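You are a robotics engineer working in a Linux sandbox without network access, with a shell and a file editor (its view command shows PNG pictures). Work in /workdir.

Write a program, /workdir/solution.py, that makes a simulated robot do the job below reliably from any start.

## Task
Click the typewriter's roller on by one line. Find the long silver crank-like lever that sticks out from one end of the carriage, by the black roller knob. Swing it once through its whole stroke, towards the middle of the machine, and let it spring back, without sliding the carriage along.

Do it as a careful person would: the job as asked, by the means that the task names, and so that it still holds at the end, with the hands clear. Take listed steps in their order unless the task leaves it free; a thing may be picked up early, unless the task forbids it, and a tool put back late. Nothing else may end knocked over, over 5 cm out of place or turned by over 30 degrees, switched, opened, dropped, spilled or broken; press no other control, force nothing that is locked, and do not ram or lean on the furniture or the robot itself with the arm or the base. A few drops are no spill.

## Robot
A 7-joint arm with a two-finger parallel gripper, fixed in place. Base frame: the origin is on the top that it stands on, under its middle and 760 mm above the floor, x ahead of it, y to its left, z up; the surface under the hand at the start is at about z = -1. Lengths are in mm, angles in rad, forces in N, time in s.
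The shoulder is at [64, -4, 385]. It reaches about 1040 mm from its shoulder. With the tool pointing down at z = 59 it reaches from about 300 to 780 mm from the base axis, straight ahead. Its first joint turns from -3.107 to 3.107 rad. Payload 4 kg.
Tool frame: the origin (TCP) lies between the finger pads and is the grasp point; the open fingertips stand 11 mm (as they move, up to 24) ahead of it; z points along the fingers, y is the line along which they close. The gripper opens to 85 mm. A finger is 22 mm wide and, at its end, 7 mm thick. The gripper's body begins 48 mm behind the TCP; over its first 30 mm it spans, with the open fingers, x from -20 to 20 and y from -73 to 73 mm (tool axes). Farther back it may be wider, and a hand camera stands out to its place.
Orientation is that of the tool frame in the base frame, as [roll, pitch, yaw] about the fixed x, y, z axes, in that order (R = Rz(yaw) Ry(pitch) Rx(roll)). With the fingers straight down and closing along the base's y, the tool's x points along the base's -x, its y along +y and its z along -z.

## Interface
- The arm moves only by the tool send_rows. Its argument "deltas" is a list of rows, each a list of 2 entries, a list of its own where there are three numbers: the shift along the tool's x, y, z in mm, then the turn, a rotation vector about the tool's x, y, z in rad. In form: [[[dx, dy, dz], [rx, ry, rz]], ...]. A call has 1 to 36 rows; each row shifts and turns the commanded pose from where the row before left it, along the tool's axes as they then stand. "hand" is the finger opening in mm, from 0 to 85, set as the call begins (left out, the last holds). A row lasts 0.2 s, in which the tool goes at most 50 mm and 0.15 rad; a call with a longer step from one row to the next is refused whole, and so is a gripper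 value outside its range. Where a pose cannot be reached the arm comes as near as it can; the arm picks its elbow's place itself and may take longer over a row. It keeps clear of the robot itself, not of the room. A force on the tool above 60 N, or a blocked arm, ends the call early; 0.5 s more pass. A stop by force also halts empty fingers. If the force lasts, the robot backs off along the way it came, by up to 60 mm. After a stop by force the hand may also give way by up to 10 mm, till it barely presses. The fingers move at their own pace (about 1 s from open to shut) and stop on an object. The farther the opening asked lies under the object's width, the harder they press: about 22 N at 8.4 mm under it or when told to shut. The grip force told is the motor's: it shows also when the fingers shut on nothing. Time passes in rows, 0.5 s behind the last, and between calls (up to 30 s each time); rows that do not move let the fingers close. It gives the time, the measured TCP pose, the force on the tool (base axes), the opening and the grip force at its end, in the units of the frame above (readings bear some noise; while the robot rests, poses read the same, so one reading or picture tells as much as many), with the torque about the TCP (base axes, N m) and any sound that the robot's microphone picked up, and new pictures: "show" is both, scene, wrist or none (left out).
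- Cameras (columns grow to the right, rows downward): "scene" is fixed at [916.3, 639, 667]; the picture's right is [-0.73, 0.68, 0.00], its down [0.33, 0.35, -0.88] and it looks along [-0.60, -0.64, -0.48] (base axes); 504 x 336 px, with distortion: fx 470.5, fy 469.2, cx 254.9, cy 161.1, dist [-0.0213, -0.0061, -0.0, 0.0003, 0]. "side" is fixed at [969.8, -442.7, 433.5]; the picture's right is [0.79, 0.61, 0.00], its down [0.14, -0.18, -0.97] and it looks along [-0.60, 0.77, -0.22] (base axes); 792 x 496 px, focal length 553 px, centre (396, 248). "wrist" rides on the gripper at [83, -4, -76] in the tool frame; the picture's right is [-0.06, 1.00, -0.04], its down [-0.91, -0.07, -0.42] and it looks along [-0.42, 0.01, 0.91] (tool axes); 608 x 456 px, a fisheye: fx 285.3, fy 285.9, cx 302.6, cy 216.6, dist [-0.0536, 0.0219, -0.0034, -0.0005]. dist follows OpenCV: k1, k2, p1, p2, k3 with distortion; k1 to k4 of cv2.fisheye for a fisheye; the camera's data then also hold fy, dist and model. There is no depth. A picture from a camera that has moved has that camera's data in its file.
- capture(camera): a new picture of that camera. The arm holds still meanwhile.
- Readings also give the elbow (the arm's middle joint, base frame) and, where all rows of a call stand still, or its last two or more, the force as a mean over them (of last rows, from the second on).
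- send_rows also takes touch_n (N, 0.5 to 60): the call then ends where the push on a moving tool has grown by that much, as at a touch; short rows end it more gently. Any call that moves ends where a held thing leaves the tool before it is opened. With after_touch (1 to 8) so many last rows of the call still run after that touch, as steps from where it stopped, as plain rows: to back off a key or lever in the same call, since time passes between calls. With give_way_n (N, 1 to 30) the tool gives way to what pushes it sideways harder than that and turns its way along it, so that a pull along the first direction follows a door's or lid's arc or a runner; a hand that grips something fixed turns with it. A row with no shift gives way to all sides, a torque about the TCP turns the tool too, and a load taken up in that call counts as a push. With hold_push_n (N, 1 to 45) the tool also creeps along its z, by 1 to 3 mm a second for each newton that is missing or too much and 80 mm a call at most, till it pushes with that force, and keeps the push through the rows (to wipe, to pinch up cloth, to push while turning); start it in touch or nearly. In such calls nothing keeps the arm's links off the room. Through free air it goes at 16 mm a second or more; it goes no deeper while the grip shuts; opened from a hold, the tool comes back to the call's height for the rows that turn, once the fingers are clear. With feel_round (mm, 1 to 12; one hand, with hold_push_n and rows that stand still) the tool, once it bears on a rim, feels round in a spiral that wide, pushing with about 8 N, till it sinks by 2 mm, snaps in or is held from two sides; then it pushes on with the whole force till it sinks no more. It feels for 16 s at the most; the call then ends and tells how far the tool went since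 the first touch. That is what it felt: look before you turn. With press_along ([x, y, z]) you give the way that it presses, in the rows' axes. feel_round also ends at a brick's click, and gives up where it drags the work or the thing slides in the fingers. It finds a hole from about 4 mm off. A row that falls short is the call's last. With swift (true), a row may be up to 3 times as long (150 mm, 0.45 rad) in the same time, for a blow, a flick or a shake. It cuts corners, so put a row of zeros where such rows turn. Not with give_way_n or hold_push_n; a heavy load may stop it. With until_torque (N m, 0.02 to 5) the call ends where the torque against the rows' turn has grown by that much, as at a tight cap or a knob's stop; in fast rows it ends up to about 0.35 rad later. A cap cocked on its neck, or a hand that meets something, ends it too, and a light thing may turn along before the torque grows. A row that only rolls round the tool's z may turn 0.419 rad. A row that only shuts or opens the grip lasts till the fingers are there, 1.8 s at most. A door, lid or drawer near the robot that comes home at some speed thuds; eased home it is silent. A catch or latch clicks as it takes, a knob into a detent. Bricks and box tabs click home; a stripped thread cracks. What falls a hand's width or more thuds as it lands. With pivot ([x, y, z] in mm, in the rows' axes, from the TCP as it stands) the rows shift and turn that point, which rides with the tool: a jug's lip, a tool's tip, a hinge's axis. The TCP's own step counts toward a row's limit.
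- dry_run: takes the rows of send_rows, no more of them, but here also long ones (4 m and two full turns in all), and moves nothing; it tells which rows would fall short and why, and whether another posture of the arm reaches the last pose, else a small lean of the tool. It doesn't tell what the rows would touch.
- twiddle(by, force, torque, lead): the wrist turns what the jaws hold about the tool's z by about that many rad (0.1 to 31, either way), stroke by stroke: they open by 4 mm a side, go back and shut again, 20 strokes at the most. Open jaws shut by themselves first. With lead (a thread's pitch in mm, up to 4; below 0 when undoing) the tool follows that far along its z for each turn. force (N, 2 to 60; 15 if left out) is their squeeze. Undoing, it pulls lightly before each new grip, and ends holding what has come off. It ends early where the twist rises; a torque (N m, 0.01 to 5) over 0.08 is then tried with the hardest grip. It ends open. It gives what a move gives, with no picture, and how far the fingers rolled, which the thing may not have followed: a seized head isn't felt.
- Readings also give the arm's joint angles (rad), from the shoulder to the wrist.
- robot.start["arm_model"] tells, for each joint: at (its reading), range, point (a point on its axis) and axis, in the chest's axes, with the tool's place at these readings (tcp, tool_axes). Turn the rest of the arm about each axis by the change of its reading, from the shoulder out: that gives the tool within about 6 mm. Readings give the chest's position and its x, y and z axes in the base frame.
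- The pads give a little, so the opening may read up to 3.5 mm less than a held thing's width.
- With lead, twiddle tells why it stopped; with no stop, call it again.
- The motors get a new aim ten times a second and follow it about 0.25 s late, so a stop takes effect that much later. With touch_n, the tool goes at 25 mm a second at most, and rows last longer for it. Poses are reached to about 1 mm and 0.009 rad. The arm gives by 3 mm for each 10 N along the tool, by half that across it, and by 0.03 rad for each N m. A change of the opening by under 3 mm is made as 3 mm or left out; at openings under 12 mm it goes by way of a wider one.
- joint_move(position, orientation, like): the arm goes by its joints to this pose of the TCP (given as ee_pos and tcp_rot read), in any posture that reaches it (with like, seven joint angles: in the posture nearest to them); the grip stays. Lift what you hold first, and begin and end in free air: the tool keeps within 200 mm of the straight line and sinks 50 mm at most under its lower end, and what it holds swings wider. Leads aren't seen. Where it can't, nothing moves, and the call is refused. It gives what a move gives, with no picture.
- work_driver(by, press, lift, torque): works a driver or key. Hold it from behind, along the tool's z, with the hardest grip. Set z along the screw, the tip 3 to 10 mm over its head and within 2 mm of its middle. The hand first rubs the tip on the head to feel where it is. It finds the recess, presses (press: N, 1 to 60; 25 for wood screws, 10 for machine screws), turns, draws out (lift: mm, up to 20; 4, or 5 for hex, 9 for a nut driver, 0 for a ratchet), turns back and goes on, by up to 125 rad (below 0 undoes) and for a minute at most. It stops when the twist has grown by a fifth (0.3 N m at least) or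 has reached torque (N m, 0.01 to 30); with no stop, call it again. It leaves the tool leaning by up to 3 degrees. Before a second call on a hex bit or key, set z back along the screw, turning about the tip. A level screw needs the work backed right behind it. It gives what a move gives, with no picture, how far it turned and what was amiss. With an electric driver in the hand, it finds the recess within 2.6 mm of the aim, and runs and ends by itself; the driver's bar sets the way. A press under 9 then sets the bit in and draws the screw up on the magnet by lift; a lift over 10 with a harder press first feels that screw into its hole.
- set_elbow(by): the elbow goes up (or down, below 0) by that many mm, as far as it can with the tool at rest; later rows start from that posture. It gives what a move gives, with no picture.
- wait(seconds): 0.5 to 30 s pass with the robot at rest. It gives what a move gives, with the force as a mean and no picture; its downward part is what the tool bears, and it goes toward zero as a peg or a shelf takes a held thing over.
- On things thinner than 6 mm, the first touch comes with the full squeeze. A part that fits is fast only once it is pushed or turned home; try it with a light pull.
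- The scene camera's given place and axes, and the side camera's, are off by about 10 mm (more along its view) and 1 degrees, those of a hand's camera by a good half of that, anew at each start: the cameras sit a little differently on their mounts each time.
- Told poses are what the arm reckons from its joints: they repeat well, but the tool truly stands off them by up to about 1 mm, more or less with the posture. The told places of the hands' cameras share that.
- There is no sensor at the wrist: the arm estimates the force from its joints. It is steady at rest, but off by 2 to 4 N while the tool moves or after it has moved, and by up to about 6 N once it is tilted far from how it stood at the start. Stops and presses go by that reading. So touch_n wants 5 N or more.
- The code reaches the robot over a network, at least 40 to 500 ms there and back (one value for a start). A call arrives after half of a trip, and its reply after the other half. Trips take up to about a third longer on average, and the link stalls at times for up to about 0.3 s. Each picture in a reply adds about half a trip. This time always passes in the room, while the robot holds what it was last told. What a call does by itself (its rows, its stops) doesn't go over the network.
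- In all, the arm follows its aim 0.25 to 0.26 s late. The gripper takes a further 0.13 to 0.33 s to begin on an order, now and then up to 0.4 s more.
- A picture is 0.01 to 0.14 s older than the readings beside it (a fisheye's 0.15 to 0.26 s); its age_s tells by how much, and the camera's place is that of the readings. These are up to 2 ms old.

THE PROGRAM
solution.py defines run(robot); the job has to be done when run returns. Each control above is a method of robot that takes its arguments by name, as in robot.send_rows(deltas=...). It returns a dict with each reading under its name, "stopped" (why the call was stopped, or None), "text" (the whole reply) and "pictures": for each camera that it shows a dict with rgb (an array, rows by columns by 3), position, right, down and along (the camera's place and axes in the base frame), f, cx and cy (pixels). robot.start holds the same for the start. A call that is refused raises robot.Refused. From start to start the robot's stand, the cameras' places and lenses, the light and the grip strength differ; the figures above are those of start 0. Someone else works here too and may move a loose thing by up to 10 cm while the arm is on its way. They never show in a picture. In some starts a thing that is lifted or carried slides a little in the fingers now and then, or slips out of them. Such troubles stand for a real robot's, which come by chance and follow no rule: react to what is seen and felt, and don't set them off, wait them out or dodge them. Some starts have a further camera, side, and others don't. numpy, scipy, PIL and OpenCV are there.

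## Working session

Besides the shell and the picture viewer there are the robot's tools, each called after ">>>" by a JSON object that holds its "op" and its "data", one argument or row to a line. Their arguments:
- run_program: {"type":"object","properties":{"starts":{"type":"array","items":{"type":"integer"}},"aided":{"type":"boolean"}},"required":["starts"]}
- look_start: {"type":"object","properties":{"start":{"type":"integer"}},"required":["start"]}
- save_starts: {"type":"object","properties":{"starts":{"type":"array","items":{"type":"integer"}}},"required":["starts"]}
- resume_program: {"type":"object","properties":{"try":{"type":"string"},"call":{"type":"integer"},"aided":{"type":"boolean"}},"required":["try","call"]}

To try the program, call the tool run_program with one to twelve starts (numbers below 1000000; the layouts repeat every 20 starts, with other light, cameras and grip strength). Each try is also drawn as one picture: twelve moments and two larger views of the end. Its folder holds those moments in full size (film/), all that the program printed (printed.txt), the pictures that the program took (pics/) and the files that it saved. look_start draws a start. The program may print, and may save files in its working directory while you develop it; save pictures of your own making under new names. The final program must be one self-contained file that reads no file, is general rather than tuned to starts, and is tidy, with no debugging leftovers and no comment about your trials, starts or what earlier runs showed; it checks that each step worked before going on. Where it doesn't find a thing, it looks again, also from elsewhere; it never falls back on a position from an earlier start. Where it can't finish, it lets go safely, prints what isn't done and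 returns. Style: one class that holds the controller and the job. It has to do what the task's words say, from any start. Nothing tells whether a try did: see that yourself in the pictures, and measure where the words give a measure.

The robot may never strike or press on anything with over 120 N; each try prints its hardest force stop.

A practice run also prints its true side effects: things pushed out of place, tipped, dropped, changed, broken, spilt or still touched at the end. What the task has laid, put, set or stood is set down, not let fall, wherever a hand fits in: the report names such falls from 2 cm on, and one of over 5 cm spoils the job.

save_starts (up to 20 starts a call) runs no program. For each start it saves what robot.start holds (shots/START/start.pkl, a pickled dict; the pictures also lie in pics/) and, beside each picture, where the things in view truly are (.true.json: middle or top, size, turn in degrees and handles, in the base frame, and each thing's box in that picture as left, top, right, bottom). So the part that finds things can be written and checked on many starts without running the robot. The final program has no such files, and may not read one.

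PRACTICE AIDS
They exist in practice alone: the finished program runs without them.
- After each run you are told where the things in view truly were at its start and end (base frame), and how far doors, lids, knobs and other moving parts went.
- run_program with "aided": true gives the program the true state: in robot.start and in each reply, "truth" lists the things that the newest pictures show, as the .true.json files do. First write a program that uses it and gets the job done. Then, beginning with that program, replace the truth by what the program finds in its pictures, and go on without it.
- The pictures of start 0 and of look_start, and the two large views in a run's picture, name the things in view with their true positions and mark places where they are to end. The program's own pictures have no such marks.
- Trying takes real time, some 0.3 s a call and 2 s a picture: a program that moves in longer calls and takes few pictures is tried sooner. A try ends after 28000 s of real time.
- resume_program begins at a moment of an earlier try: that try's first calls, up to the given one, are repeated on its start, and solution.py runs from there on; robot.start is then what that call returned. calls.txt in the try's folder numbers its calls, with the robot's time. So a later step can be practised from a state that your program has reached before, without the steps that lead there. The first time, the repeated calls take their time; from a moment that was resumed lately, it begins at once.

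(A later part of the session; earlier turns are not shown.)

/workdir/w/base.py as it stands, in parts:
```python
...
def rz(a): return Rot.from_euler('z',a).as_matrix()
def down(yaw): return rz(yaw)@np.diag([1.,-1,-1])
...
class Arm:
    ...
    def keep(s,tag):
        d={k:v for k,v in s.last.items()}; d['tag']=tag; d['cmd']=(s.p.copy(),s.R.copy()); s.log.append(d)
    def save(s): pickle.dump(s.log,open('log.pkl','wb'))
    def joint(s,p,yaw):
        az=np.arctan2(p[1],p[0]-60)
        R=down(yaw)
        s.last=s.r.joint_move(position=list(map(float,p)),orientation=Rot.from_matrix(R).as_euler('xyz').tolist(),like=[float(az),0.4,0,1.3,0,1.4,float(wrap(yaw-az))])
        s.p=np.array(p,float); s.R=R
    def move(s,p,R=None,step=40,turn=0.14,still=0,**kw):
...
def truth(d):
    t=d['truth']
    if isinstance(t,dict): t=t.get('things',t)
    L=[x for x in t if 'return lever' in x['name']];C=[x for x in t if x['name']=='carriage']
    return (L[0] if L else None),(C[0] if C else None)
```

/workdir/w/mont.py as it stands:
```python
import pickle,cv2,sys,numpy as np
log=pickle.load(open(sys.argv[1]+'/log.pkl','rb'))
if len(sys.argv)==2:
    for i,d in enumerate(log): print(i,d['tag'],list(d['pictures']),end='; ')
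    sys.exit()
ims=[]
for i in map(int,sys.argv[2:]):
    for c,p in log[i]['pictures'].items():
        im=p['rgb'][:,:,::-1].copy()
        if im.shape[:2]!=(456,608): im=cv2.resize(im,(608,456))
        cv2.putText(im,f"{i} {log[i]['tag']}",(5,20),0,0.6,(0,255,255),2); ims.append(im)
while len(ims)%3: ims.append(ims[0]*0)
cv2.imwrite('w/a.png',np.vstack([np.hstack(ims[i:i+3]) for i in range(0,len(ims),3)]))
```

View /workdir/w/a.png

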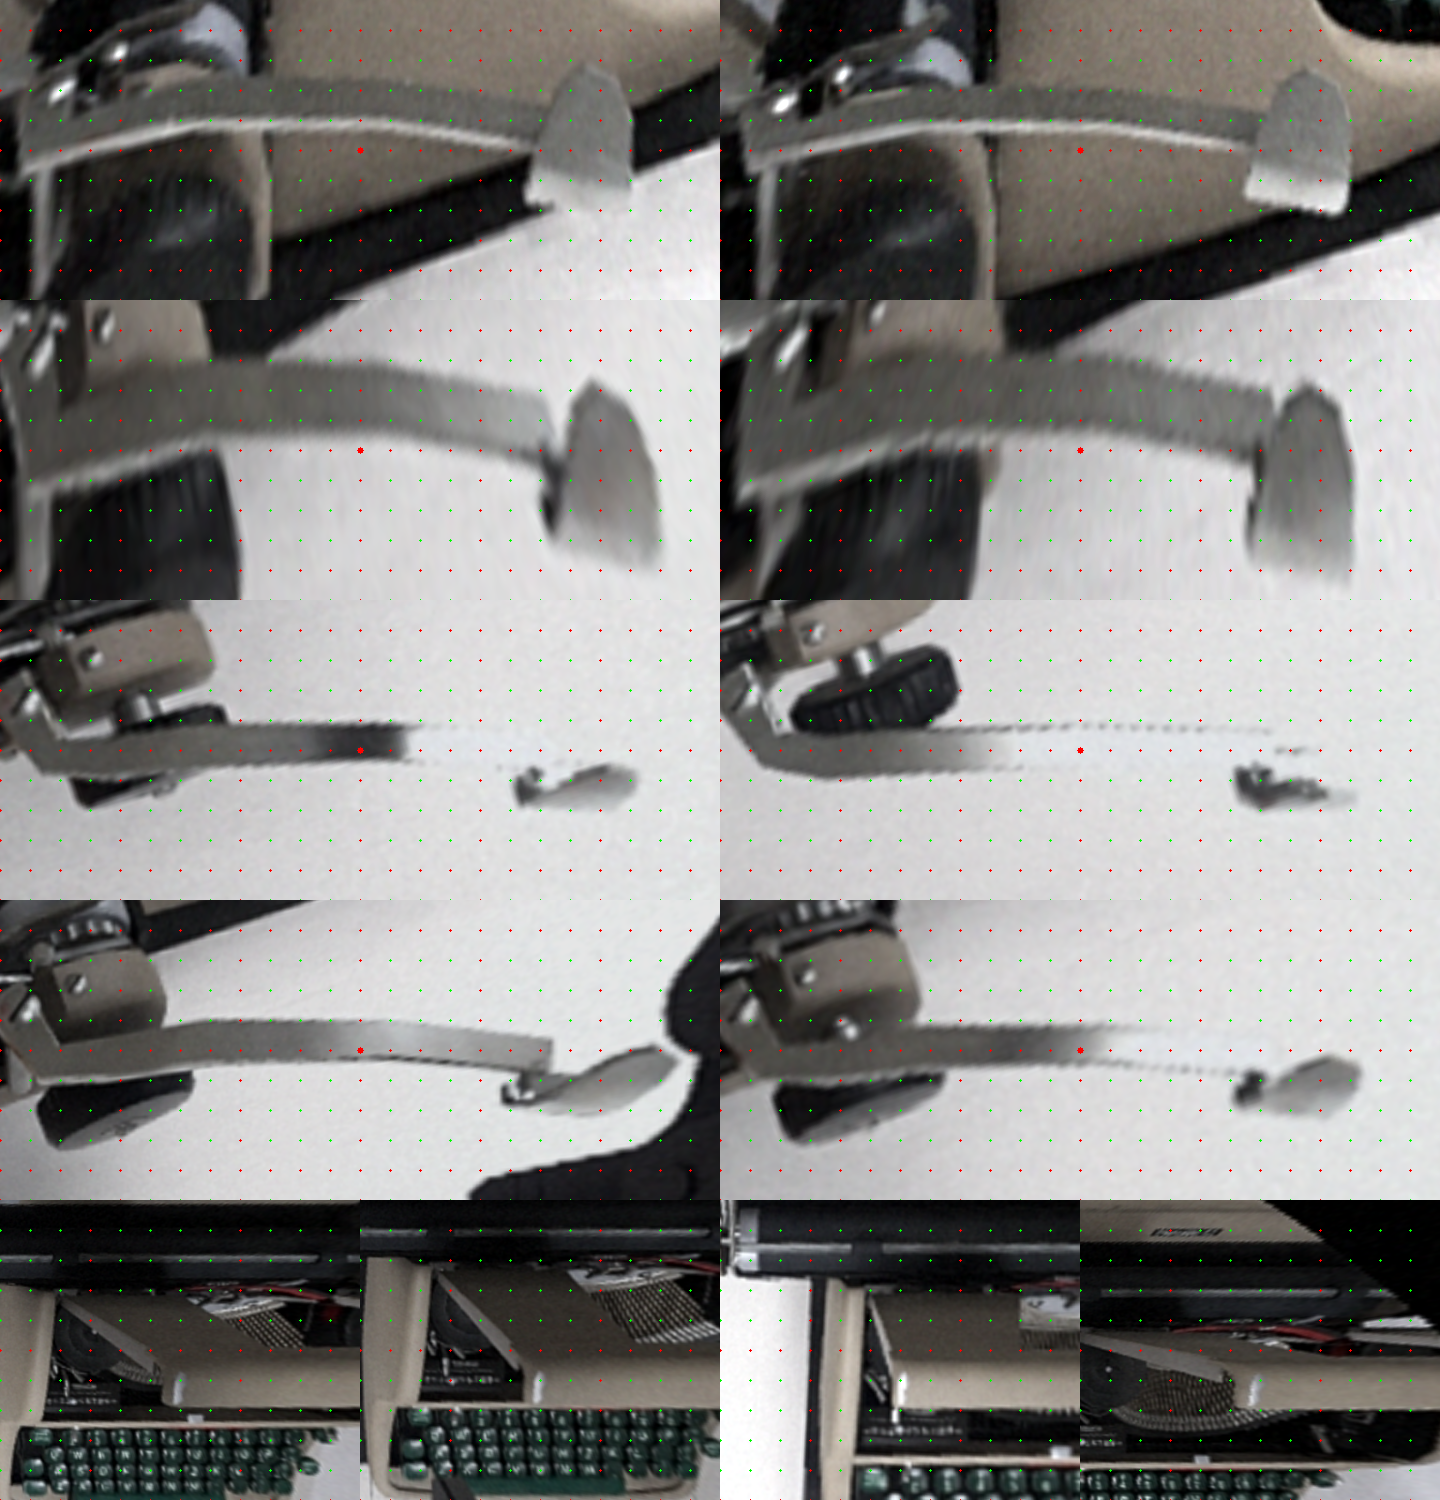

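```bash
cd /workdir; cat > w/exp3.py <<'E'
def run(robot):
    a=Arm(robot); a.keep('start')
    L,C=truth(robot.start)
    yaw=np.arctan2(C['axis'][1],C['axis'][0]); P=np.array(L['pivot']); T=lambda q:P+rz(yaw)@np.array(q,float)
    def pose(th,back=0):
        th=np.radians(th)
        R=down(yaw+np.radians(90-20.4)+th)@Rot.from_euler('y',20,degrees=True).as_matrix()
        return T(rz(th)@np.array([-28.5,-52.8,6.5]))-R[:,2]*(10+back),R
    def rep(tag):
        r=a.last;a.keep(tag);L,C=truth(r)
        dR=Rot.from_euler('xyz',r['tcp_rot'])*Rot.from_matrix(a.R).inv()
        print(tag,r['t'],np.round(rz(-yaw)@(r['ee_pos']-a.p),1),np.degrees(rz(-yaw)@dR.as_rotvec()).round(1),'F',np.round(rz(-yaw)@r['wrist_force'],1),'M',np.round(rz(-yaw)@r['moment'],2),r['gripper_width'],r['gripper_force'],'lever',L and L['now'],L and L['pivot'],C and C['now'],[l for l in r['text'].split('\n') if 'sound' in l or 'heard' in l or 'reach' in l])
    try:
        a.joint(T([120,-120,300]),yaw+np.pi/2)
        a.move(*pose(0,80),hand=25,still=2,show='wrist');rep('above')
        a.move(*pose(0),step=10,still=2,show='wrist');rep('down')
        a.move(*pose(0),hand=0,still=3,show='wrist');rep('shut')
        for th in [3,6,9,12,15,18,21,24,27,30,32,34,28,20,10,3,0]:
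            a.move(*pose(th),step=3,still=1,show='wrist');rep('t%d'%th)
        a.move(*pose(0),hand=25,still=3,show='wrist');rep('open')
        a.move(*pose(0,100),still=2,show='wrist');rep('end')
    finally: a.save()
E
cat w/base.py w/exp3.py > solution.py
```

```text
(no output)
```

>>> {"op": "run_program", "data": {
  "starts": [0],
  "aided": true
}}

```text
start 0: the program ran to its end; ended at 43 s after 23 calls; force stops 0; side effects: none; picture: runs/005_start0/film.png
truly, at the start (base frame, mm): carriage return lever middle [667.0, 69.0, 142.0], turned to -0.0 degrees (shut 0.0, open 30.0); carriage middle [592.0, -95.0, 103.0], slid to -59.0 (shut -102.0, open 101.0)
truly, at the end (base frame, mm): carriage return lever middle [658.0, 64.0, 142.0], turned to -0.0 degrees (shut 0.0, open 30.0); carriage middle [585.0, -101.0, 102.0], slid to -48.8 (shut -102.0, open 101.0); carriage release lever middle [681.0, -5.0, 131.0], turned to -0.0 degrees (shut 0.0, open 16.0); line start margin stop middle [684.0, -19.0, 144.0], slid to 0.0 (shut 0.0, open 51.0); paper guide middle [656.0, -35.0, 129.0], slid to 12.0 (shut 0.0, open 30.0); thin ribbon spool middle [560.0, -18.0, 112.0], turned to 0.0 degrees (shut 0.0, open 360.0); touch control lever middle [531.0, 19.0, 95.0], slid to 9.0 (shut 0.0, open 40.0); backspace key middle [506.0, 53.0, 63.0], slid to -0.0 (shut 0.0, open 13.0); paper bail middle [562.0, -85.0, 131.0], turned to -0.0 degrees (shut 0.0, open 70.0); thin spool ribbon middle [548.0, -64.0, 106.0], turned to -0.0 degrees (shut 0.0, open 10.0); platen knob middle [566.0, -83.0, 110.0], turned to 15.0 degrees (shut 0.0, open 360.0); two key middle [491.0, 37.0, 63.0], slid to -0.0 (shut 0.0, open 13.0); ribbon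 cover lid middle [507.0, -94.0, 175.0], turned to 88.4 degrees (shut 0.0, open 89.0); letter q key middle [485.0, 55.0, 54.0], slid to -0.0 (shut 0.0, open 13.0); shift lock key middle [486.0, 74.0, 47.0], slid to -0.0 (shut 0.0, open 13.0); letter e type bar middle [513.0, -35.0, 74.0], turned to 0.1 degrees (shut 0.0, open 125.0)
truly, parts that move: carriage return lever turns from 0 (shut) to 30 (open) degrees: -0 at the start, -0 to 20.8 on the way, -0 at the end; carriage slides from -102 (shut) to 101 (open) mm: -59 at the start, -59 to -48.6 on the way, -48.8 at the end; ribbon cover lid turns from 0 (shut) to 89 (open) degrees: 88.2 at the start, 88.2 to 88.4 on the way, 88.4 at the end; paper bail turns from 0 (shut) to 70 (open) degrees: -0 at the start, -0 to -0 on the way, -0 at the end; thin ribbon spool turns from 0 (shut) to 360 (open) degrees: -0 at the start, -0 to -0 on the way, 0 at the end; thin spool ribbon turns from 0 (shut) to 10 (open) degrees: -0 at the start, -0 to -0 on the way, -0 at the end; platen knob turns from 0 (shut) to 360 (open) degrees: 0 at the start, 0 to 15 on the way, 15 at the end; line start margin stop slides from 0 (shut) to 51 (open) mm: 0 at the start, 0 to 0 on the way, 0 at the end
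 [ 0.3  0.1 -0.7] F [-0.4  3.5  0.7] M [-0.27  0.11 -0.47] 6.8 21.8 lever 1.3 [683.0, 14.0, 138.0] -59.0 []
t6 19.6 [-0.7  0.5 -0.4] [ 0.3  0.3 -0.6] F [-3.3  6.2  0.5] M [-0.85  0.06 -0.59] 6.8 21.6 lever 4.3 [683.0, 14.0, 138.0] -59.0 []
t9 20.9 [-0.8  0.5 -0.4] [ 0.1 -0.1 -0.7] F [-3.1  4.3  1.1] M [-0.19 -0.09 -0.45] 6.8 21.8 lever 7.1 [683.0, 14.0, 138.0] -59.0 []
t12 22.2 [-1.   0.1 -0.6] [ 0.3  0.3 -0.7] F [-2.1  5.   0. ] M [-0.51  0.26 -0.62] 6.8 22.1 lever 9.8 [683.0, 14.0, 138.0] -59.0 []
t15 23.5 [-1.  -0.5 -0.4] [ 0.1 -0.  -0.8] F [-2.2  3.7 -0.6] M [-0.38  0.3  -0.48] 7.2 21.9 lever 12.6 [682.0, 14.0, 138.0] -58.8 []
t18 24.8 [-1.7 -0.6 -0.3] [ 0.2  0.1 -0.9] F [-2.2  3.5 -1.6] M [-0.22  0.25 -0.67] 7.2 22.3 lever 14.9 [682.0, 14.0, 138.0] -58.7 []
t21 26.0 [-1.4 -0.9 -0.4] [ 0.2 -0.  -1.1] F [-3.1  1.4 -0.8] M [ 0.26  0.09 -0.64] 7.6 21.5 lever 16.7 [681.0, 14.0, 138.0] -57.4 []
t24 27.3 [-1.5 -0.6 -0.2] [ 0.2  0.2 -0.8] F [-4.8  2.  -1.1] M [ 0.15 -0.1  -0.67] 8.5 21.1 lever 17.7 [679.0, 12.0, 138.0] -55.5 []
t27 28.6 [-1.3 -0.8 -0.5] [ 0.2 -0.  -1.2] F [-3.7  2.4 -1.7] M [ 0.1   0.05 -0.72] 9.2 21.9 lever 18.8 [678.0, 11.0, 138.0] -53.4 []
t30 29.8 [-1.1 -0.9 -0.3] [ 0.2  0.1 -1.1] F [-3.2  0.9 -1.9] M [ 0.43  0.14 -0.71] 10.1 21.6 lever 19.6 [676.0, 9.0, 138.0] -51.1 []
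t32 30.9 [-2.  -1.3 -0.3] [ 0.1 -0.1 -1.2] F [-2.5 -0.6 -1.3] M [-0.18  0.31 -0.68] 10.8 21.8 lever 19.9 [675.0, 9.0, 138.0] -50.3 []
t34 32.0 [-1.5 -1.6 -0.3] [ 0.2 -0.  -1. ] F [-1.9  0.3 -1.3] M [-0.16  0.3  -0.63] 11.2 22.0 lever 20.8 [674.0, 8.0, 138.0] -48.7 []
t28 33.4 [-1.  -0.6 -0.3] [ 0.1  0.2 -0.6] F [-2.3  2.5  1.1] M [-0.45  0.32 -0.46] 11.5 22.0 lever 14.8 [674.0, 8.0, 138.0] -48.6 []
t20 34.9 [ 0.3  0.1 -0.3] [-0.1  0.  -1. ] F [1.3 2.7 1.6] M [ 0.12  0.16 -0.68] 10.8 22.4 lever 8.1 [674.0, 8.0, 138.0] -48.8 []
t10 36.6 [ 2.6  0.4 -0.2] [-0.1 -0.3 -0.9] F [5.7 2.8 1.6] M [-0.09  0.2  -0.61] 10.1 22.0 lever -0.0 [673.0, 9.0, 138.0] -48.8 []
t3 38.0 [ 8.8 -1.9 -0.2] [-0.3 -1.1 -1. ] F [16.9 -6.   5.3] M [ 0.02  0.18 -0.41] 6.8 21.4 lever -0.0 [674.0, 9.0, 138.0] -48.8 []
t0 39.3 [10.9 -2.5 -0.6] [-0.4 -1.6 -0.2] F [21.  -6.8  6.1] M [-0.16  0.33  0.14] 6.8 21.8 lever -0.0 [675.0, 9.0, 138.0] -48.8 []
open 41.6 [11.  -2.4 -0.6] [-0.4 -1.6 -0.3] F [ 3.3 -0.2  1.4] M [-0.1   0.48  0.02] 25.2 0.1 lever -0.0 [675.0, 9.0, 138.0] -48.8 []
end 43.3 [-0.3 -0.8  0.2] [ 0.1 -0.1  0.2] F [1.8 0.3 2.8] M [-0.26  0.26 -0.15] 25.2 0.0 lever -0.0 [675.0, 9.0, 138.0] -48.8 []
```

```bash
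cd /workdir; d=$(ls -d runs/* | tail -1); echo $d; head -8 $d/printed.txt; python3 w/mont.py $d 2 3 8 13 15 21
```

```text
runs/005_start0
above 12.1 [ 0.5 -0.1  0.5] [ 0.2 -0.  -0.1] F [2.6 0.7 0.5] M [-0.09  0.42 -0.02] 24.8 0.0 lever -0.0 [683.0, 14.0, 138.0] -59.0 []
down 15.0 [ 0.6  0.3 -0.5] [ 0.2 -0.  -0.1] F [0.3 1.6 0.2] M [-0.44  0.06 -0.11] 24.8 0.1 lever -0.0 [683.0, 14.0, 138.0] -59.0 []
shut 17.1 [ 1.1  0.2 -0.4] [ 0.2 -0.2 -0.1] F [3.2 0.4 0.1] M [-0.55  0.15  0.01] 6.8 21.9 lever -0.0 [683.0, 14.0, 138.0] -59.0 []
t3 18.4 [-0.6  1.  -0.3] [ 0.3  0.1 -0.7] F [-0.4  3.5  0.7] M [-0.27  0.11 -0.47] 6.8 21.8 lever 1.3 [683.0, 14.0, 138.0] -59.0 []
t6 19.6 [-0.7  0.5 -0.4] [ 0.3  0.3 -0.6] F [-3.3  6.2  0.5] M [-0.85  0.06 -0.59] 6.8 21.6 lever 4.3 [683.0, 14.0, 138.0] -59.0 []
t9 20.9 [-0.8  0.5 -0.4] [ 0.1 -0.1 -0.7] F [-3.1  4.3  1.1] M [-0.19 -0.09 -0.45] 6.8 21.8 lever 7.1 [683.0, 14.0, 138.0] -59.0 []
t12 22.2 [-1.   0.1 -0.6] [ 0.3  0.3 -0.7] F [-2.1  5.   0. ] M [-0.51  0.26 -0.62] 6.8 22.1 lever 9.8 [683.0, 14.0, 138.0] -59.0 []
t15 23.5 [-1.  -0.5 -0.4] [ 0.1 -0.  -0.8] F [-2.2  3.7 -0.6] M [-0.38  0.3  -0.48] 7.2 21.9 lever 12.6 [682.0, 14.0, 138.0] -58.8 []
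```

View /workdir/w/a.png

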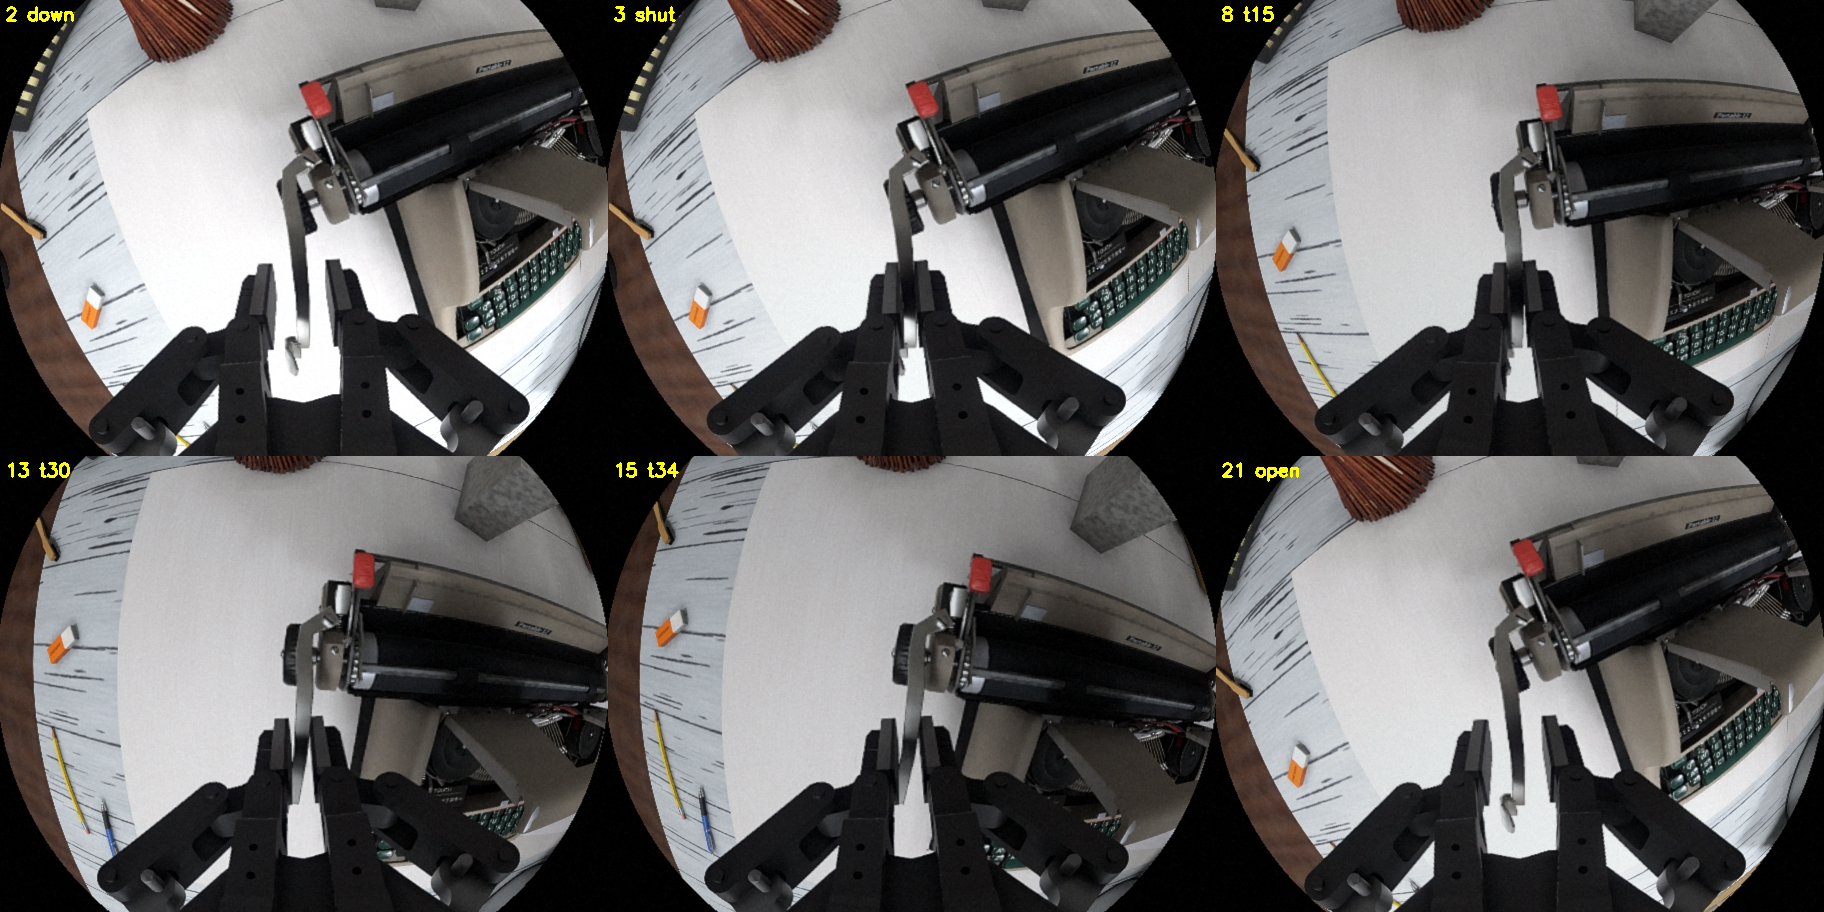

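```bash
cd /workdir; cat > w/exp4.py <<'E'
def run(robot):
    a=Arm(robot); a.keep('start')
    L,C=truth(robot.start)
    yaw=np.arctan2(C['axis'][1],C['axis'][0]); P=np.array(L['pivot']); T=lambda q:P+rz(yaw)@np.array(q,float)
    G=np.array([-33.0,-58.6,16.]); W=48
    ori=lambda d:down(yaw+np.radians(90-20.4+53+d))
    def rep(tag):
        r=a.last;a.keep(tag);L,C=truth(r)
        dR=Rot.from_euler('xyz',r['tcp_rot'])*Rot.from_matrix(a.R).inv()
        q=rz(-yaw)@(r['ee_pos']-P); th=np.degrees(np.arctan2(q[1],q[0])-np.arctan2(G[1],G[0]))
        print(tag,r['t'],np.round(rz(-yaw)@(r['ee_pos']-a.p),1),np.degrees(rz(-yaw)@dR.as_rotvec()).round(1),'F',np.round(rz(-yaw)@r['wrist_force'],1),'M',r['moment'][2],r['gripper_width'],r['gripper_force'],'th %.1f'%th,'lever',L and L['now'],L and np.round(rz(-yaw)@(L['pivot']-P)),C and C['now'],[l for l in r['text'].split('\n') if 'sound' in l or 'heard' in l or 'reach' in l])
        return th
    try:
        a.joint(T([120,-120,300]),yaw+np.pi/2)
        a.move(T(G+[0,0,80]),ori(-15),hand=W,still=2,show='wrist');rep('above')
        a.move(T(G),step=10,still=2,show='wrist');rep('down')
        a.move(T(G+[-1.5,0,0]),ori(-3),turn=0.05,still=1,show='wrist');th=rep('near')
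        d=-3
        for i in range(30):
            st=3 if th<25 else 1.5
            d+=st
            adv=st if abs(a.last['moment'][2])>0.35 else 0
            a.move(T(rz(np.radians(min(th+adv,31)))@G+[-2,0,0]),ori(d),step=3,show='wrist');t2=rep('d%.1f'%d)
            if t2>26 and t2-th<0.3: th=t2;break
            if abs(a.last['moment'][2])>2.5: th=t2;break
            th=t2
        for i in range(30):
            d-=5
            a.move(T(rz(np.radians(max(th-5,0)))@G+[-2,0,0]),ori(d),step=4);th=rep('b%.1f'%d)
            if d<-4:break
        a.move(T(G),ori(-15),still=1,show='wrist');rep('free')
        a.move(T(G+[0,0,100]),still=2,show='wrist');rep('end')
    finally: a.save()
E
cat w/base.py w/exp4.py > solution.py
```

```text
(no output)
```

>>> {"op": "run_program", "data": {
  "starts": [0],
  "aided": true
}}

```text
start 0: the program ran to its end; ended at 40 s after 27 calls; force stops 0; side effects: none; picture: runs/006_start0/film.png
truly, at the start (base frame, mm): carriage return lever middle [667.0, 69.0, 142.0], turned to -0.0 degrees (shut 0.0, open 30.0); carriage middle [592.0, -95.0, 103.0], slid to -59.0 (shut -102.0, open 101.0)
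truly, at the end (base frame, mm): carriage return lever middle [669.0, 70.0, 142.0], turned to -0.0 degrees (shut 0.0, open 30.0); carriage middle [595.0, -94.0, 102.0], slid to -59.0 (shut -102.0, open 101.0); line start margin stop middle [695.0, -13.0, 144.0], slid to 0.0 (shut 0.0, open 51.0); carriage release lever middle [692.0, 1.0, 131.0], turned to -0.0 degrees (shut 0.0, open 16.0); paper guide middle [667.0, -29.0, 129.0], slid to 12.0 (shut 0.0, open 30.0); thin ribbon spool middle [564.0, -18.0, 112.0], turned to 0.0 degrees (shut 0.0, open 360.0); touch control lever middle [535.0, 19.0, 95.0], slid to 9.0 (shut 0.0, open 40.0); paper bail middle [572.0, -78.0, 131.0], turned to -0.0 degrees (shut 0.0, open 70.0); platen knob middle [577.0, -77.0, 110.0], turned to 15.0 degrees (shut 0.0, open 360.0); thin spool ribbon middle [552.0, -65.0, 106.0], turned to -0.0 degrees (shut 0.0, open 10.0); ribbon cover lid middle [511.0, -95.0, 175.0], turned to 88.4 degrees (shut 0.0, open 89.0); backspace key middle [511.0, 52.0, 63.0], slid to -0.0 (shut 0.0, open 13.0); two key middle [496.0, 36.0, 63.0], slid to -0.0 (shut 0.0, open 13.0); letter q key middle [490.0, 54.0, 54.0], slid to -0.0 (shut 0.0, open 13.0); three key middle [483.0, 23.0, 63.0], slid to -0.0 (shut 0.0, open 13.0); shift lock key middle [490.0, 73.0, 47.0], slid to -0.0 (shut 0.0, open 13.0)
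truly, parts that move: carriage return lever turns from 0 (shut) to 30 (open) degrees: -0 at the start, -0 to 30 on the way, -0 at the end; carriage slides from -102 (shut) to 101 (open) mm: -59 at the start, -59 to -59 on the way, -59 at the end; ribbon cover lid turns from 0 (shut) to 89 (open) degrees: 88.2 at the start, 88.2 to 88.4 on the way, 88.4 at the end; paper bail turns from 0 (shut) to 70 (open) degrees: -0 at the start, -0 to -0 on the way, -0 at the end; thin ribbon spool turns from 0 (shut) to 360 (open) degrees: -0 at the start, -0 to -0 on the way, 0 at the end; thin spool ribbon turns from 0 (shut) to 10 (open) degrees: -0 at the start, -0 to -0 on the way, -0 at the end; platen knob turns from 0 (shut) to 360 (open) degrees: 0 at the start, 0 to 15 on the way, 15 at the end; line start margin stop slides from 0 (shut) to 51 (open) mm: 0 at the start, 0 to 0 on the way, 0 at the end
M -1.13 48.8 0.7 th 5.4 lever 6.3 [-1.  1.  0.] -59.0 []
d9.0 20.6 [ 1.3 -0.5  0.3] [ 0.1 -0.1 -1.9] F [ 4.2 -2.2  2.9] M -1.07 49.1 1.0 th 8.0 lever 9.1 [-1.  1.  0.] -59.0 []
d12.0 21.6 [ 1.2 -0.6  0.4] [-0.1 -0.2 -2.2] F [ 5.  -2.   3.3] M -1.11 49.1 1.4 th 10.5 lever 11.8 [-1.  1.  0.] -59.0 []
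d15.0 22.5 [ 1.9 -0.9  0.1] [ 0.1  0.1 -2.2] F [ 4.9 -3.1  2.7] M -1.17 49.1 0.8 th 13.7 lever 14.8 [-1.  1.  0.] -59.0 []
d18.0 23.6 [ 1.2 -0.4  0.3] [-0.  -0.1 -2.4] F [ 4.9 -2.7  1.8] M -1.22 49.1 0.9 th 16.0 lever 17.4 [-1.  1.  0.] -59.0 []
d21.0 24.5 [ 1.7 -0.7  0.3] [ 0.1 -0.3 -2.5] F [ 5.5 -3.3  0.7] M -1.37 49.1 0.6 th 18.9 lever 20.3 [-1.  1.  0.] -59.0 []
d24.0 25.6 [ 1.8 -0.7  0.3] [ 0.1 -0.1 -2.4] F [ 4.2 -2.8  0.1] M -1.55 49.1 0.9 th 21.8 lever 23.3 [-1.  1.  0.] -59.0 []
d27.0 26.6 [ 1.7 -0.6  0. ] [ 0.  -0.1 -2.5] F [ 3.8 -2.3  1.1] M -1.52 49.1 1.0 th 24.6 lever 26.1 [-1.  1.  0.] -59.0 []
d30.0 27.7 [ 1.5 -0.5  0. ] [ 0.  -0.1 -2.8] F [ 4.6 -3.4  1.4] M -1.48 49.1 0.4 th 27.2 lever 28.8 [-2.  1.  0.] -59.0 ['heard: thud']
d31.5 28.6 [ 1.6 -0.4  0.3] [ 0.  -0.1 -3. ] F [ 4.1 -3.9  1.5] M -1.64 49.1 1.0 th 28.4 lever 30.0 [-2.  1.  0.] -59.0 []
d33.0 29.4 [ 0.2 -0.6  0.3] [ 0.1  0.1 -4.3] F [ 2.  -4.4  1.1] M -2.31 49.1 0.6 th 28.4 lever 30.0 [-2.  1.  0.] -59.0 []
b28.0 30.5 [ 3.2 -0.6  0.2] [-0.  -0.2 -2.9] F [ 9.1 -5.1  3.7] M -1.65 49.1 1.2 th 24.5 lever 26.5 [-2.  1.  0.] -59.0 []
b23.0 31.6 [ 2.2 -1.1  0.2] [ 0.  -0.1 -2.5] F [ 6.3 -2.7  3.2] M -1.43 49.1 1.3 th 19.8 lever 21.9 [-2.  1.  0.] -59.0 []
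b18.0 32.6 [ 1.8 -1.1  0.4] [-0.   0.  -2.2] F [ 5.6 -2.1  3.5] M -1.36 49.1 1.1 th 14.9 lever 17.1 [-2.  1.  0.] -59.0 []
b13.0 33.7 [ 1.8 -1.1 -0.2] [-0.1 -0.2 -1.9] F [ 6.5 -3.6  4.4] M -1.14 49.7 1.4 th 10.0 lever 12.5 [-3.  1.  0.] -59.0 []
b8.0 34.7 [ 1.5 -1.2  0.1] [-0.2 -0.3 -1.8] F [ 4.8 -4.3  4.1] M -1.2 49.7 1.6 th 5.1 lever 7.6 [-3.  1.  0.] -59.0 []
b3.0 35.7 [ 1.7 -1.3  0. ] [-0.2 -0.2 -1.3] F [ 5.2 -5.1  4.4] M -1.01 49.7 2.3 th 0.4 lever 2.9 [-3.  1.  0.] -59.0 []
b-2.0 36.5 [-1.3 -0.1  0.1] [-0.1  0.  -0.3] F [-0.6  0.4  1. ] M -0.22 48.8 1.1 th -2.4 lever -0.0 [-3.  1.  0.] -59.0 []
b-7.0 37.3 [ 0.  -0.   0.1] [0.  0.2 0.1] F [ 2.6 -1.3 -0.1] M -0.18 48.4 0.0 th -1.4 lever -0.0 [-3.  1.  0.] -59.0 []
free 38.3 [ 0.4 -0.1  0.8] [0.  0.2 0.1] F [ 1.6  0.  -0.1] M -0.17 48.4 0.1 th 0.4 lever -0.0 [-3.  1.  0.] -59.0 []
end 40.0 [0.3 0.7 0.4] [0.  0.2 0.1] F [1.4 0.6 0.6] M -0.2 48.4 0.2 th -0.1 lever -0.0 [-3.  1.  0.] -59.0 []
```

```bash
cd /workdir; d=$(ls -d runs/* | tail -1); echo $d; head -18 $d/printed.txt; python3 w/mont.py $d 2 3 5 10 15 -2
```

```text
runs/006_start0
above 12.1 [ 0.3 -0.3  0.2] [0.1 0.1 0. ] F [2.6 0.2 0.4] M -0.14 48.4 0.0 th 0.3 lever -0.0 [0. 0. 0.] -59.0 []
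down 14.8 [0.4 0.3 0.2] [0.1 0.1 0. ] F [1.1 1.5 0.9] M -0.13 48.4 0.1 th 0.2 lever -0.0 [0. 0. 0.] -59.0 []
near 16.7 [ 0.4 -0.6  0.3] [-0.   0.  -0.1] F [ 3.5 -2.3  1.6] M -0.23 48.4 0.7 th -0.6 lever -0.0 [0. 0. 0.] -59.0 []
d0.0 17.6 [ 2.1 -1.3  0.3] [-0.1 -0.3 -1.3] F [ 6.8 -5.8  2.7] M -1.05 48.8 1.2 th 0.0 lever 0.9 [-1.  1.  0.] -59.0 []
d3.0 18.6 [ 1.1 -0.6  0.1] [-0.  -0.3 -1.7] F [ 4.1 -3.7  2.1] M -0.91 48.8 0.6 th 2.6 lever 3.4 [-1.  1.  0.] -59.0 []
d6.0 19.5 [ 1.5 -0.6  0.3] [-0.  -0.1 -1.7] F [ 4.7 -2.5  2.8] M -1.13 48.8 0.7 th 5.4 lever 6.3 [-1.  1.  0.] -59.0 []
d9.0 20.6 [ 1.3 -0.5  0.3] [ 0.1 -0.1 -1.9] F [ 4.2 -2.2  2.9] M -1.07 49.1 1.0 th 8.0 lever 9.1 [-1.  1.  0.] -59.0 []
d12.0 21.6 [ 1.2 -0.6  0.4] [-0.1 -0.2 -2.2] F [ 5.  -2.   3.3] M -1.11 49.1 1.4 th 10.5 lever 11.8 [-1.  1.  0.] -59.0 []
d15.0 22.5 [ 1.9 -0.9  0.1] [ 0.1  0.1 -2.2] F [ 4.9 -3.1  2.7] M -1.17 49.1 0.8 th 13.7 lever 14.8 [-1.  1.  0.] -59.0 []
d18.0 23.6 [ 1.2 -0.4  0.3] [-0.  -0.1 -2.4] F [ 4.9 -2.7  1.8] M -1.22 49.1 0.9 th 16.0 lever 17.4 [-1.  1.  0.] -59.0 []
d21.0 24.5 [ 1.7 -0.7  0.3] [ 0.1 -0.3 -2.5] F [ 5.5 -3.3  0.7] M -1.37 49.1 0.6 th 18.9 lever 20.3 [-1.  1.  0.] -59.0 []
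d24.0 25.6 [ 1.8 -0.7  0.3] [ 0.1 -0.1 -2.4] F [ 4.2 -2.8  0.1] M -1.55 49.1 0.9 th 21.8 lever 23.3 [-1.  1.  0.] -59.0 []
d27.0 26.6 [ 1.7 -0.6  0. ] [ 0.  -0.1 -2.5] F [ 3.8 -2.3  1.1] M -1.52 49.1 1.0 th 24.6 lever 26.1 [-1.  1.  0.] -59.0 []
d30.0 27.7 [ 1.5 -0.5  0. ] [ 0.  -0.1 -2.8] F [ 4.6 -3.4  1.4] M -1.48 49.1 0.4 th 27.2 lever 28.8 [-2.  1.  0.] -59.0 ['heard: thud']
d31.5 28.6 [ 1.6 -0.4  0.3] [ 0.  -0.1 -3. ] F [ 4.1 -3.9  1.5] M -1.64 49.1 1.0 th 28.4 lever 30.0 [-2.  1.  0.] -59.0 []
d33.0 29.4 [ 0.2 -0.6  0.3] [ 0.1  0.1 -4.3] F [ 2.  -4.4  1.1] M -2.31 49.1 0.6 th 28.4 lever 30.0 [-2.  1.  0.] -59.0 []
b28.0 30.5 [ 3.2 -0.6  0.2] [-0.  -0.2 -2.9] F [ 9.1 -5.1  3.7] M -1.65 49.1 1.2 th 24.5 lever 26.5 [-2.  1.  0.] -59.0 []
b23.0 31.6 [ 2.2 -1.1  0.2] [ 0.  -0.1 -2.5] F [ 6.3 -2.7  3.2] M -1.43 49.1 1.3 th 19.8 lever 21.9 [-2.  1.  0.] -59.0 []
```

View /workdir/w/a.png

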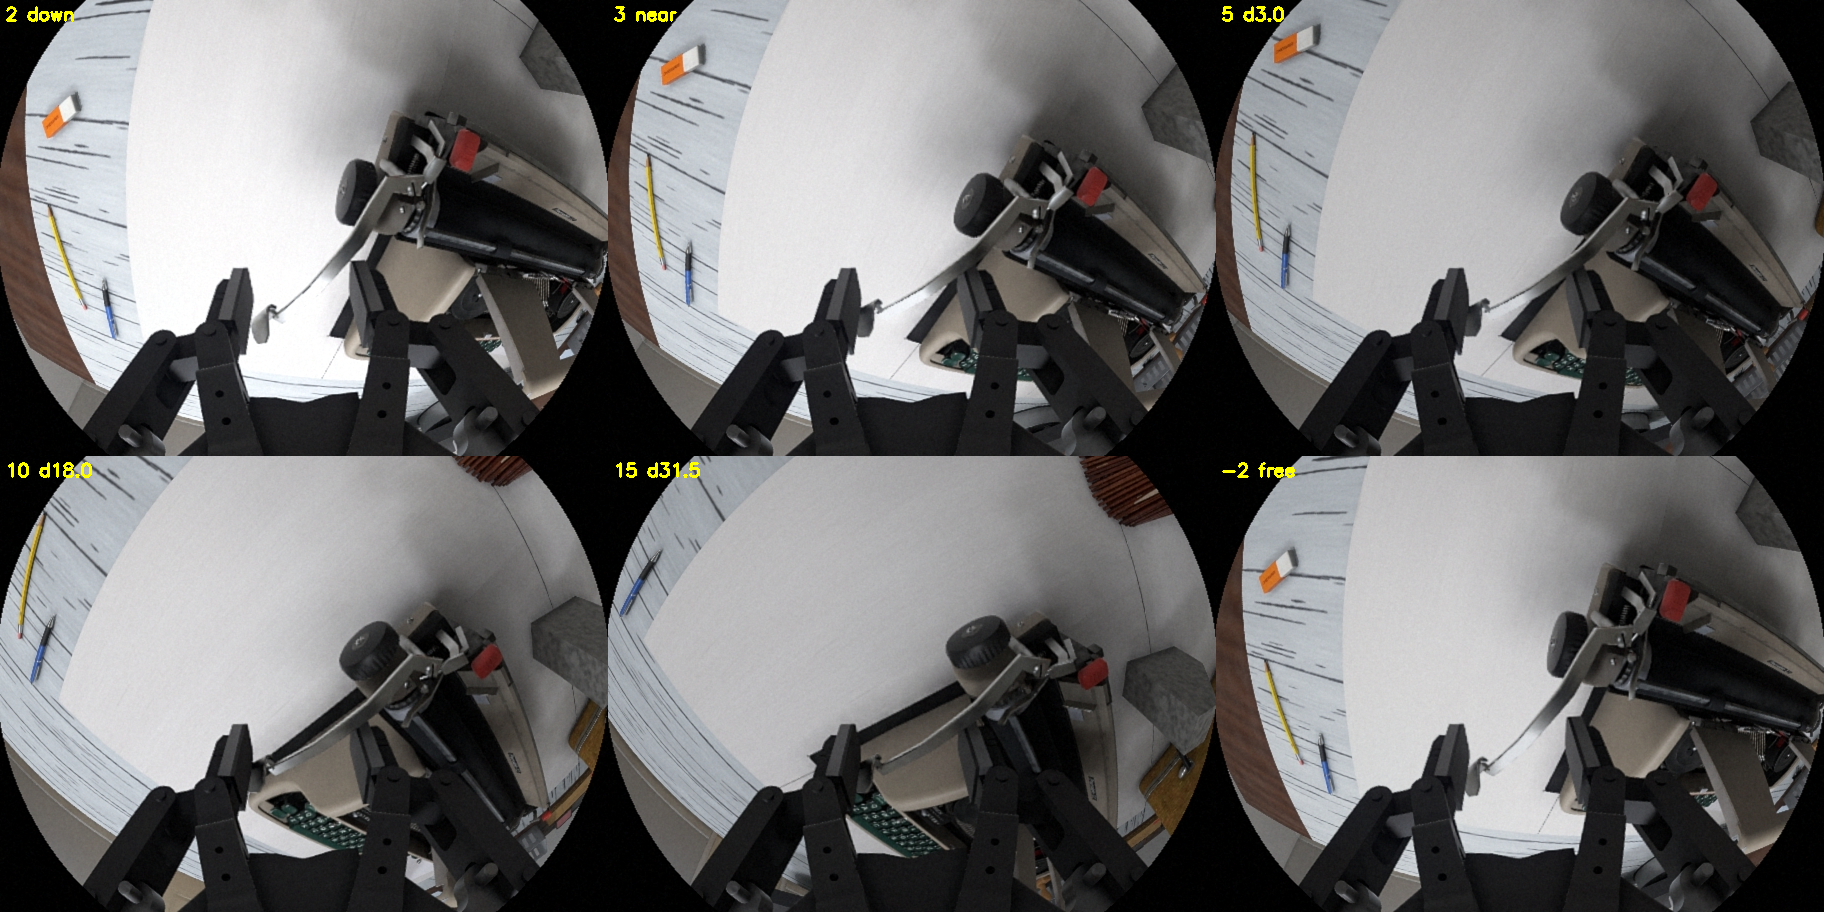

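>>> {"op": "save_starts", "data": {
  "starts": [20,21,22,23,24,25,26,27,28,29,30,31,32,33,34,35,36,37,38,39]
}}

```text
shots/20: start.pkl, pics/000_scene.true.json, pics/000_wrist.true.json, pics/000_side.true.json
shots/21: start.pkl, pics/000_scene.true.json, pics/000_wrist.true.json, pics/000_side.true.json
shots/22: start.pkl, pics/000_scene.true.json, pics/000_wrist.true.json, pics/000_side.true.json
shots/23: start.pkl, pics/000_scene.true.json, pics/000_wrist.true.json, pics/000_side.true.json
shots/24: start.pkl, pics/000_scene.true.json, pics/000_wrist.true.json, pics/000_side.true.json
shots/25: start.pkl, pics/000_scene.true.json, pics/000_wrist.true.json, pics/000_side.true.json
shots/26: start.pkl, pics/000_scene.true.json, pics/000_wrist.true.json, pics/000_side.true.json
shots/27: start.pkl, pics/000_scene.true.json, pics/000_wrist.true.json, pics/000_side.true.json
shots/28: start.pkl, pics/000_scene.true.json, pics/000_wrist.true.json, pics/000_side.true.json
shots/29: start.pkl, pics/000_scene.true.json, pics/000_wrist.true.json, pics/000_side.true.json
shots/30: start.pkl, pics/000_scene.true.json, pics/000_wrist.true.json, pics/000_side.true.json
shots/31: start.pkl, pics/000_scene.true.json, pics/000_wrist.true.json, pics/000_side.true.json
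shots/32: start.pkl, pics/000_scene.true.json, pics/000_wrist.true.json, pics/000_side.true.json
shots/33: start.pkl, pics/000_scene.true.json, pics/000_wrist.true.json, pics/000_side.true.json
shots/34: start.pkl, pics/000_scene.true.json, pics/000_wrist.true.json, pics/000_side.true.json
shots/35: start.pkl, pics/000_scene.true.json, pics/000_wrist.true.json, pics/000_side.true.json
shots/36: start.pkl, pics/000_scene.true.json, pics/000_wrist.true.json, pics/000_side.true.json
shots/37: start.pkl, pics/000_scene.true.json, pics/000_wrist.true.json, pics/000_side.true.json
shots/38: start.pkl, pics/000_scene.true.json, pics/000_wrist.true.json, pics/000_side.true.json
shots/39: start.pkl, pics/000_scene.true.json, pics/000_wrist.true.json, pics/000_side.true.json
```

>>> {"op": "save_starts", "data": {
  "starts": [40,41,42,43,44,45,46,47,48,49,50,51,52,53,54,55,56,57,58,59]
}}

```text
shots/40: start.pkl, pics/000_scene.true.json, pics/000_wrist.true.json, pics/000_side.true.json
shots/41: start.pkl, pics/000_scene.true.json, pics/000_wrist.true.json, pics/000_side.true.json
shots/42: start.pkl, pics/000_scene.true.json, pics/000_wrist.true.json, pics/000_side.true.json
shots/43: start.pkl, pics/000_scene.true.json, pics/000_wrist.true.json, pics/000_side.true.json
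shots/44: start.pkl, pics/000_scene.true.json, pics/000_wrist.true.json, pics/000_side.true.json
shots/45: start.pkl, pics/000_scene.true.json, pics/000_wrist.true.json, pics/000_side.true.json
shots/46: start.pkl, pics/000_scene.true.json, pics/000_wrist.true.json, pics/000_side.true.json
shots/47: start.pkl, pics/000_scene.true.json, pics/000_wrist.true.json, pics/000_side.true.json
shots/48: start.pkl, pics/000_scene.true.json, pics/000_wrist.true.json, pics/000_side.true.json
shots/49: start.pkl, pics/000_scene.true.json, pics/000_wrist.true.json, pics/000_side.true.json
shots/50: start.pkl, pics/000_scene.true.json, pics/000_wrist.true.json, pics/000_side.true.json
shots/51: start.pkl, pics/000_scene.true.json, pics/000_wrist.true.json, pics/000_side.true.json
shots/52: start.pkl, pics/000_scene.true.json, pics/000_wrist.true.json, pics/000_side.true.json
shots/53: start.pkl, pics/000_scene.true.json, pics/000_wrist.true.json, pics/000_side.true.json
shots/54: start.pkl, pics/000_scene.true.json, pics/000_wrist.true.json, pics/000_side.true.json
shots/55: start.pkl, pics/000_scene.true.json, pics/000_wrist.true.json, pics/000_side.true.json
shots/56: start.pkl, pics/000_scene.true.json, pics/000_wrist.true.json, pics/000_side.true.json
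shots/57: start.pkl, pics/000_scene.true.json, pics/000_wrist.true.json, pics/000_side.true.json
shots/58: start.pkl, pics/000_scene.true.json, pics/000_wrist.true.json, pics/000_side.true.json
shots/59: start.pkl, pics/000_scene.true.json, pics/000_wrist.true.json, pics/000_side.true.json
```

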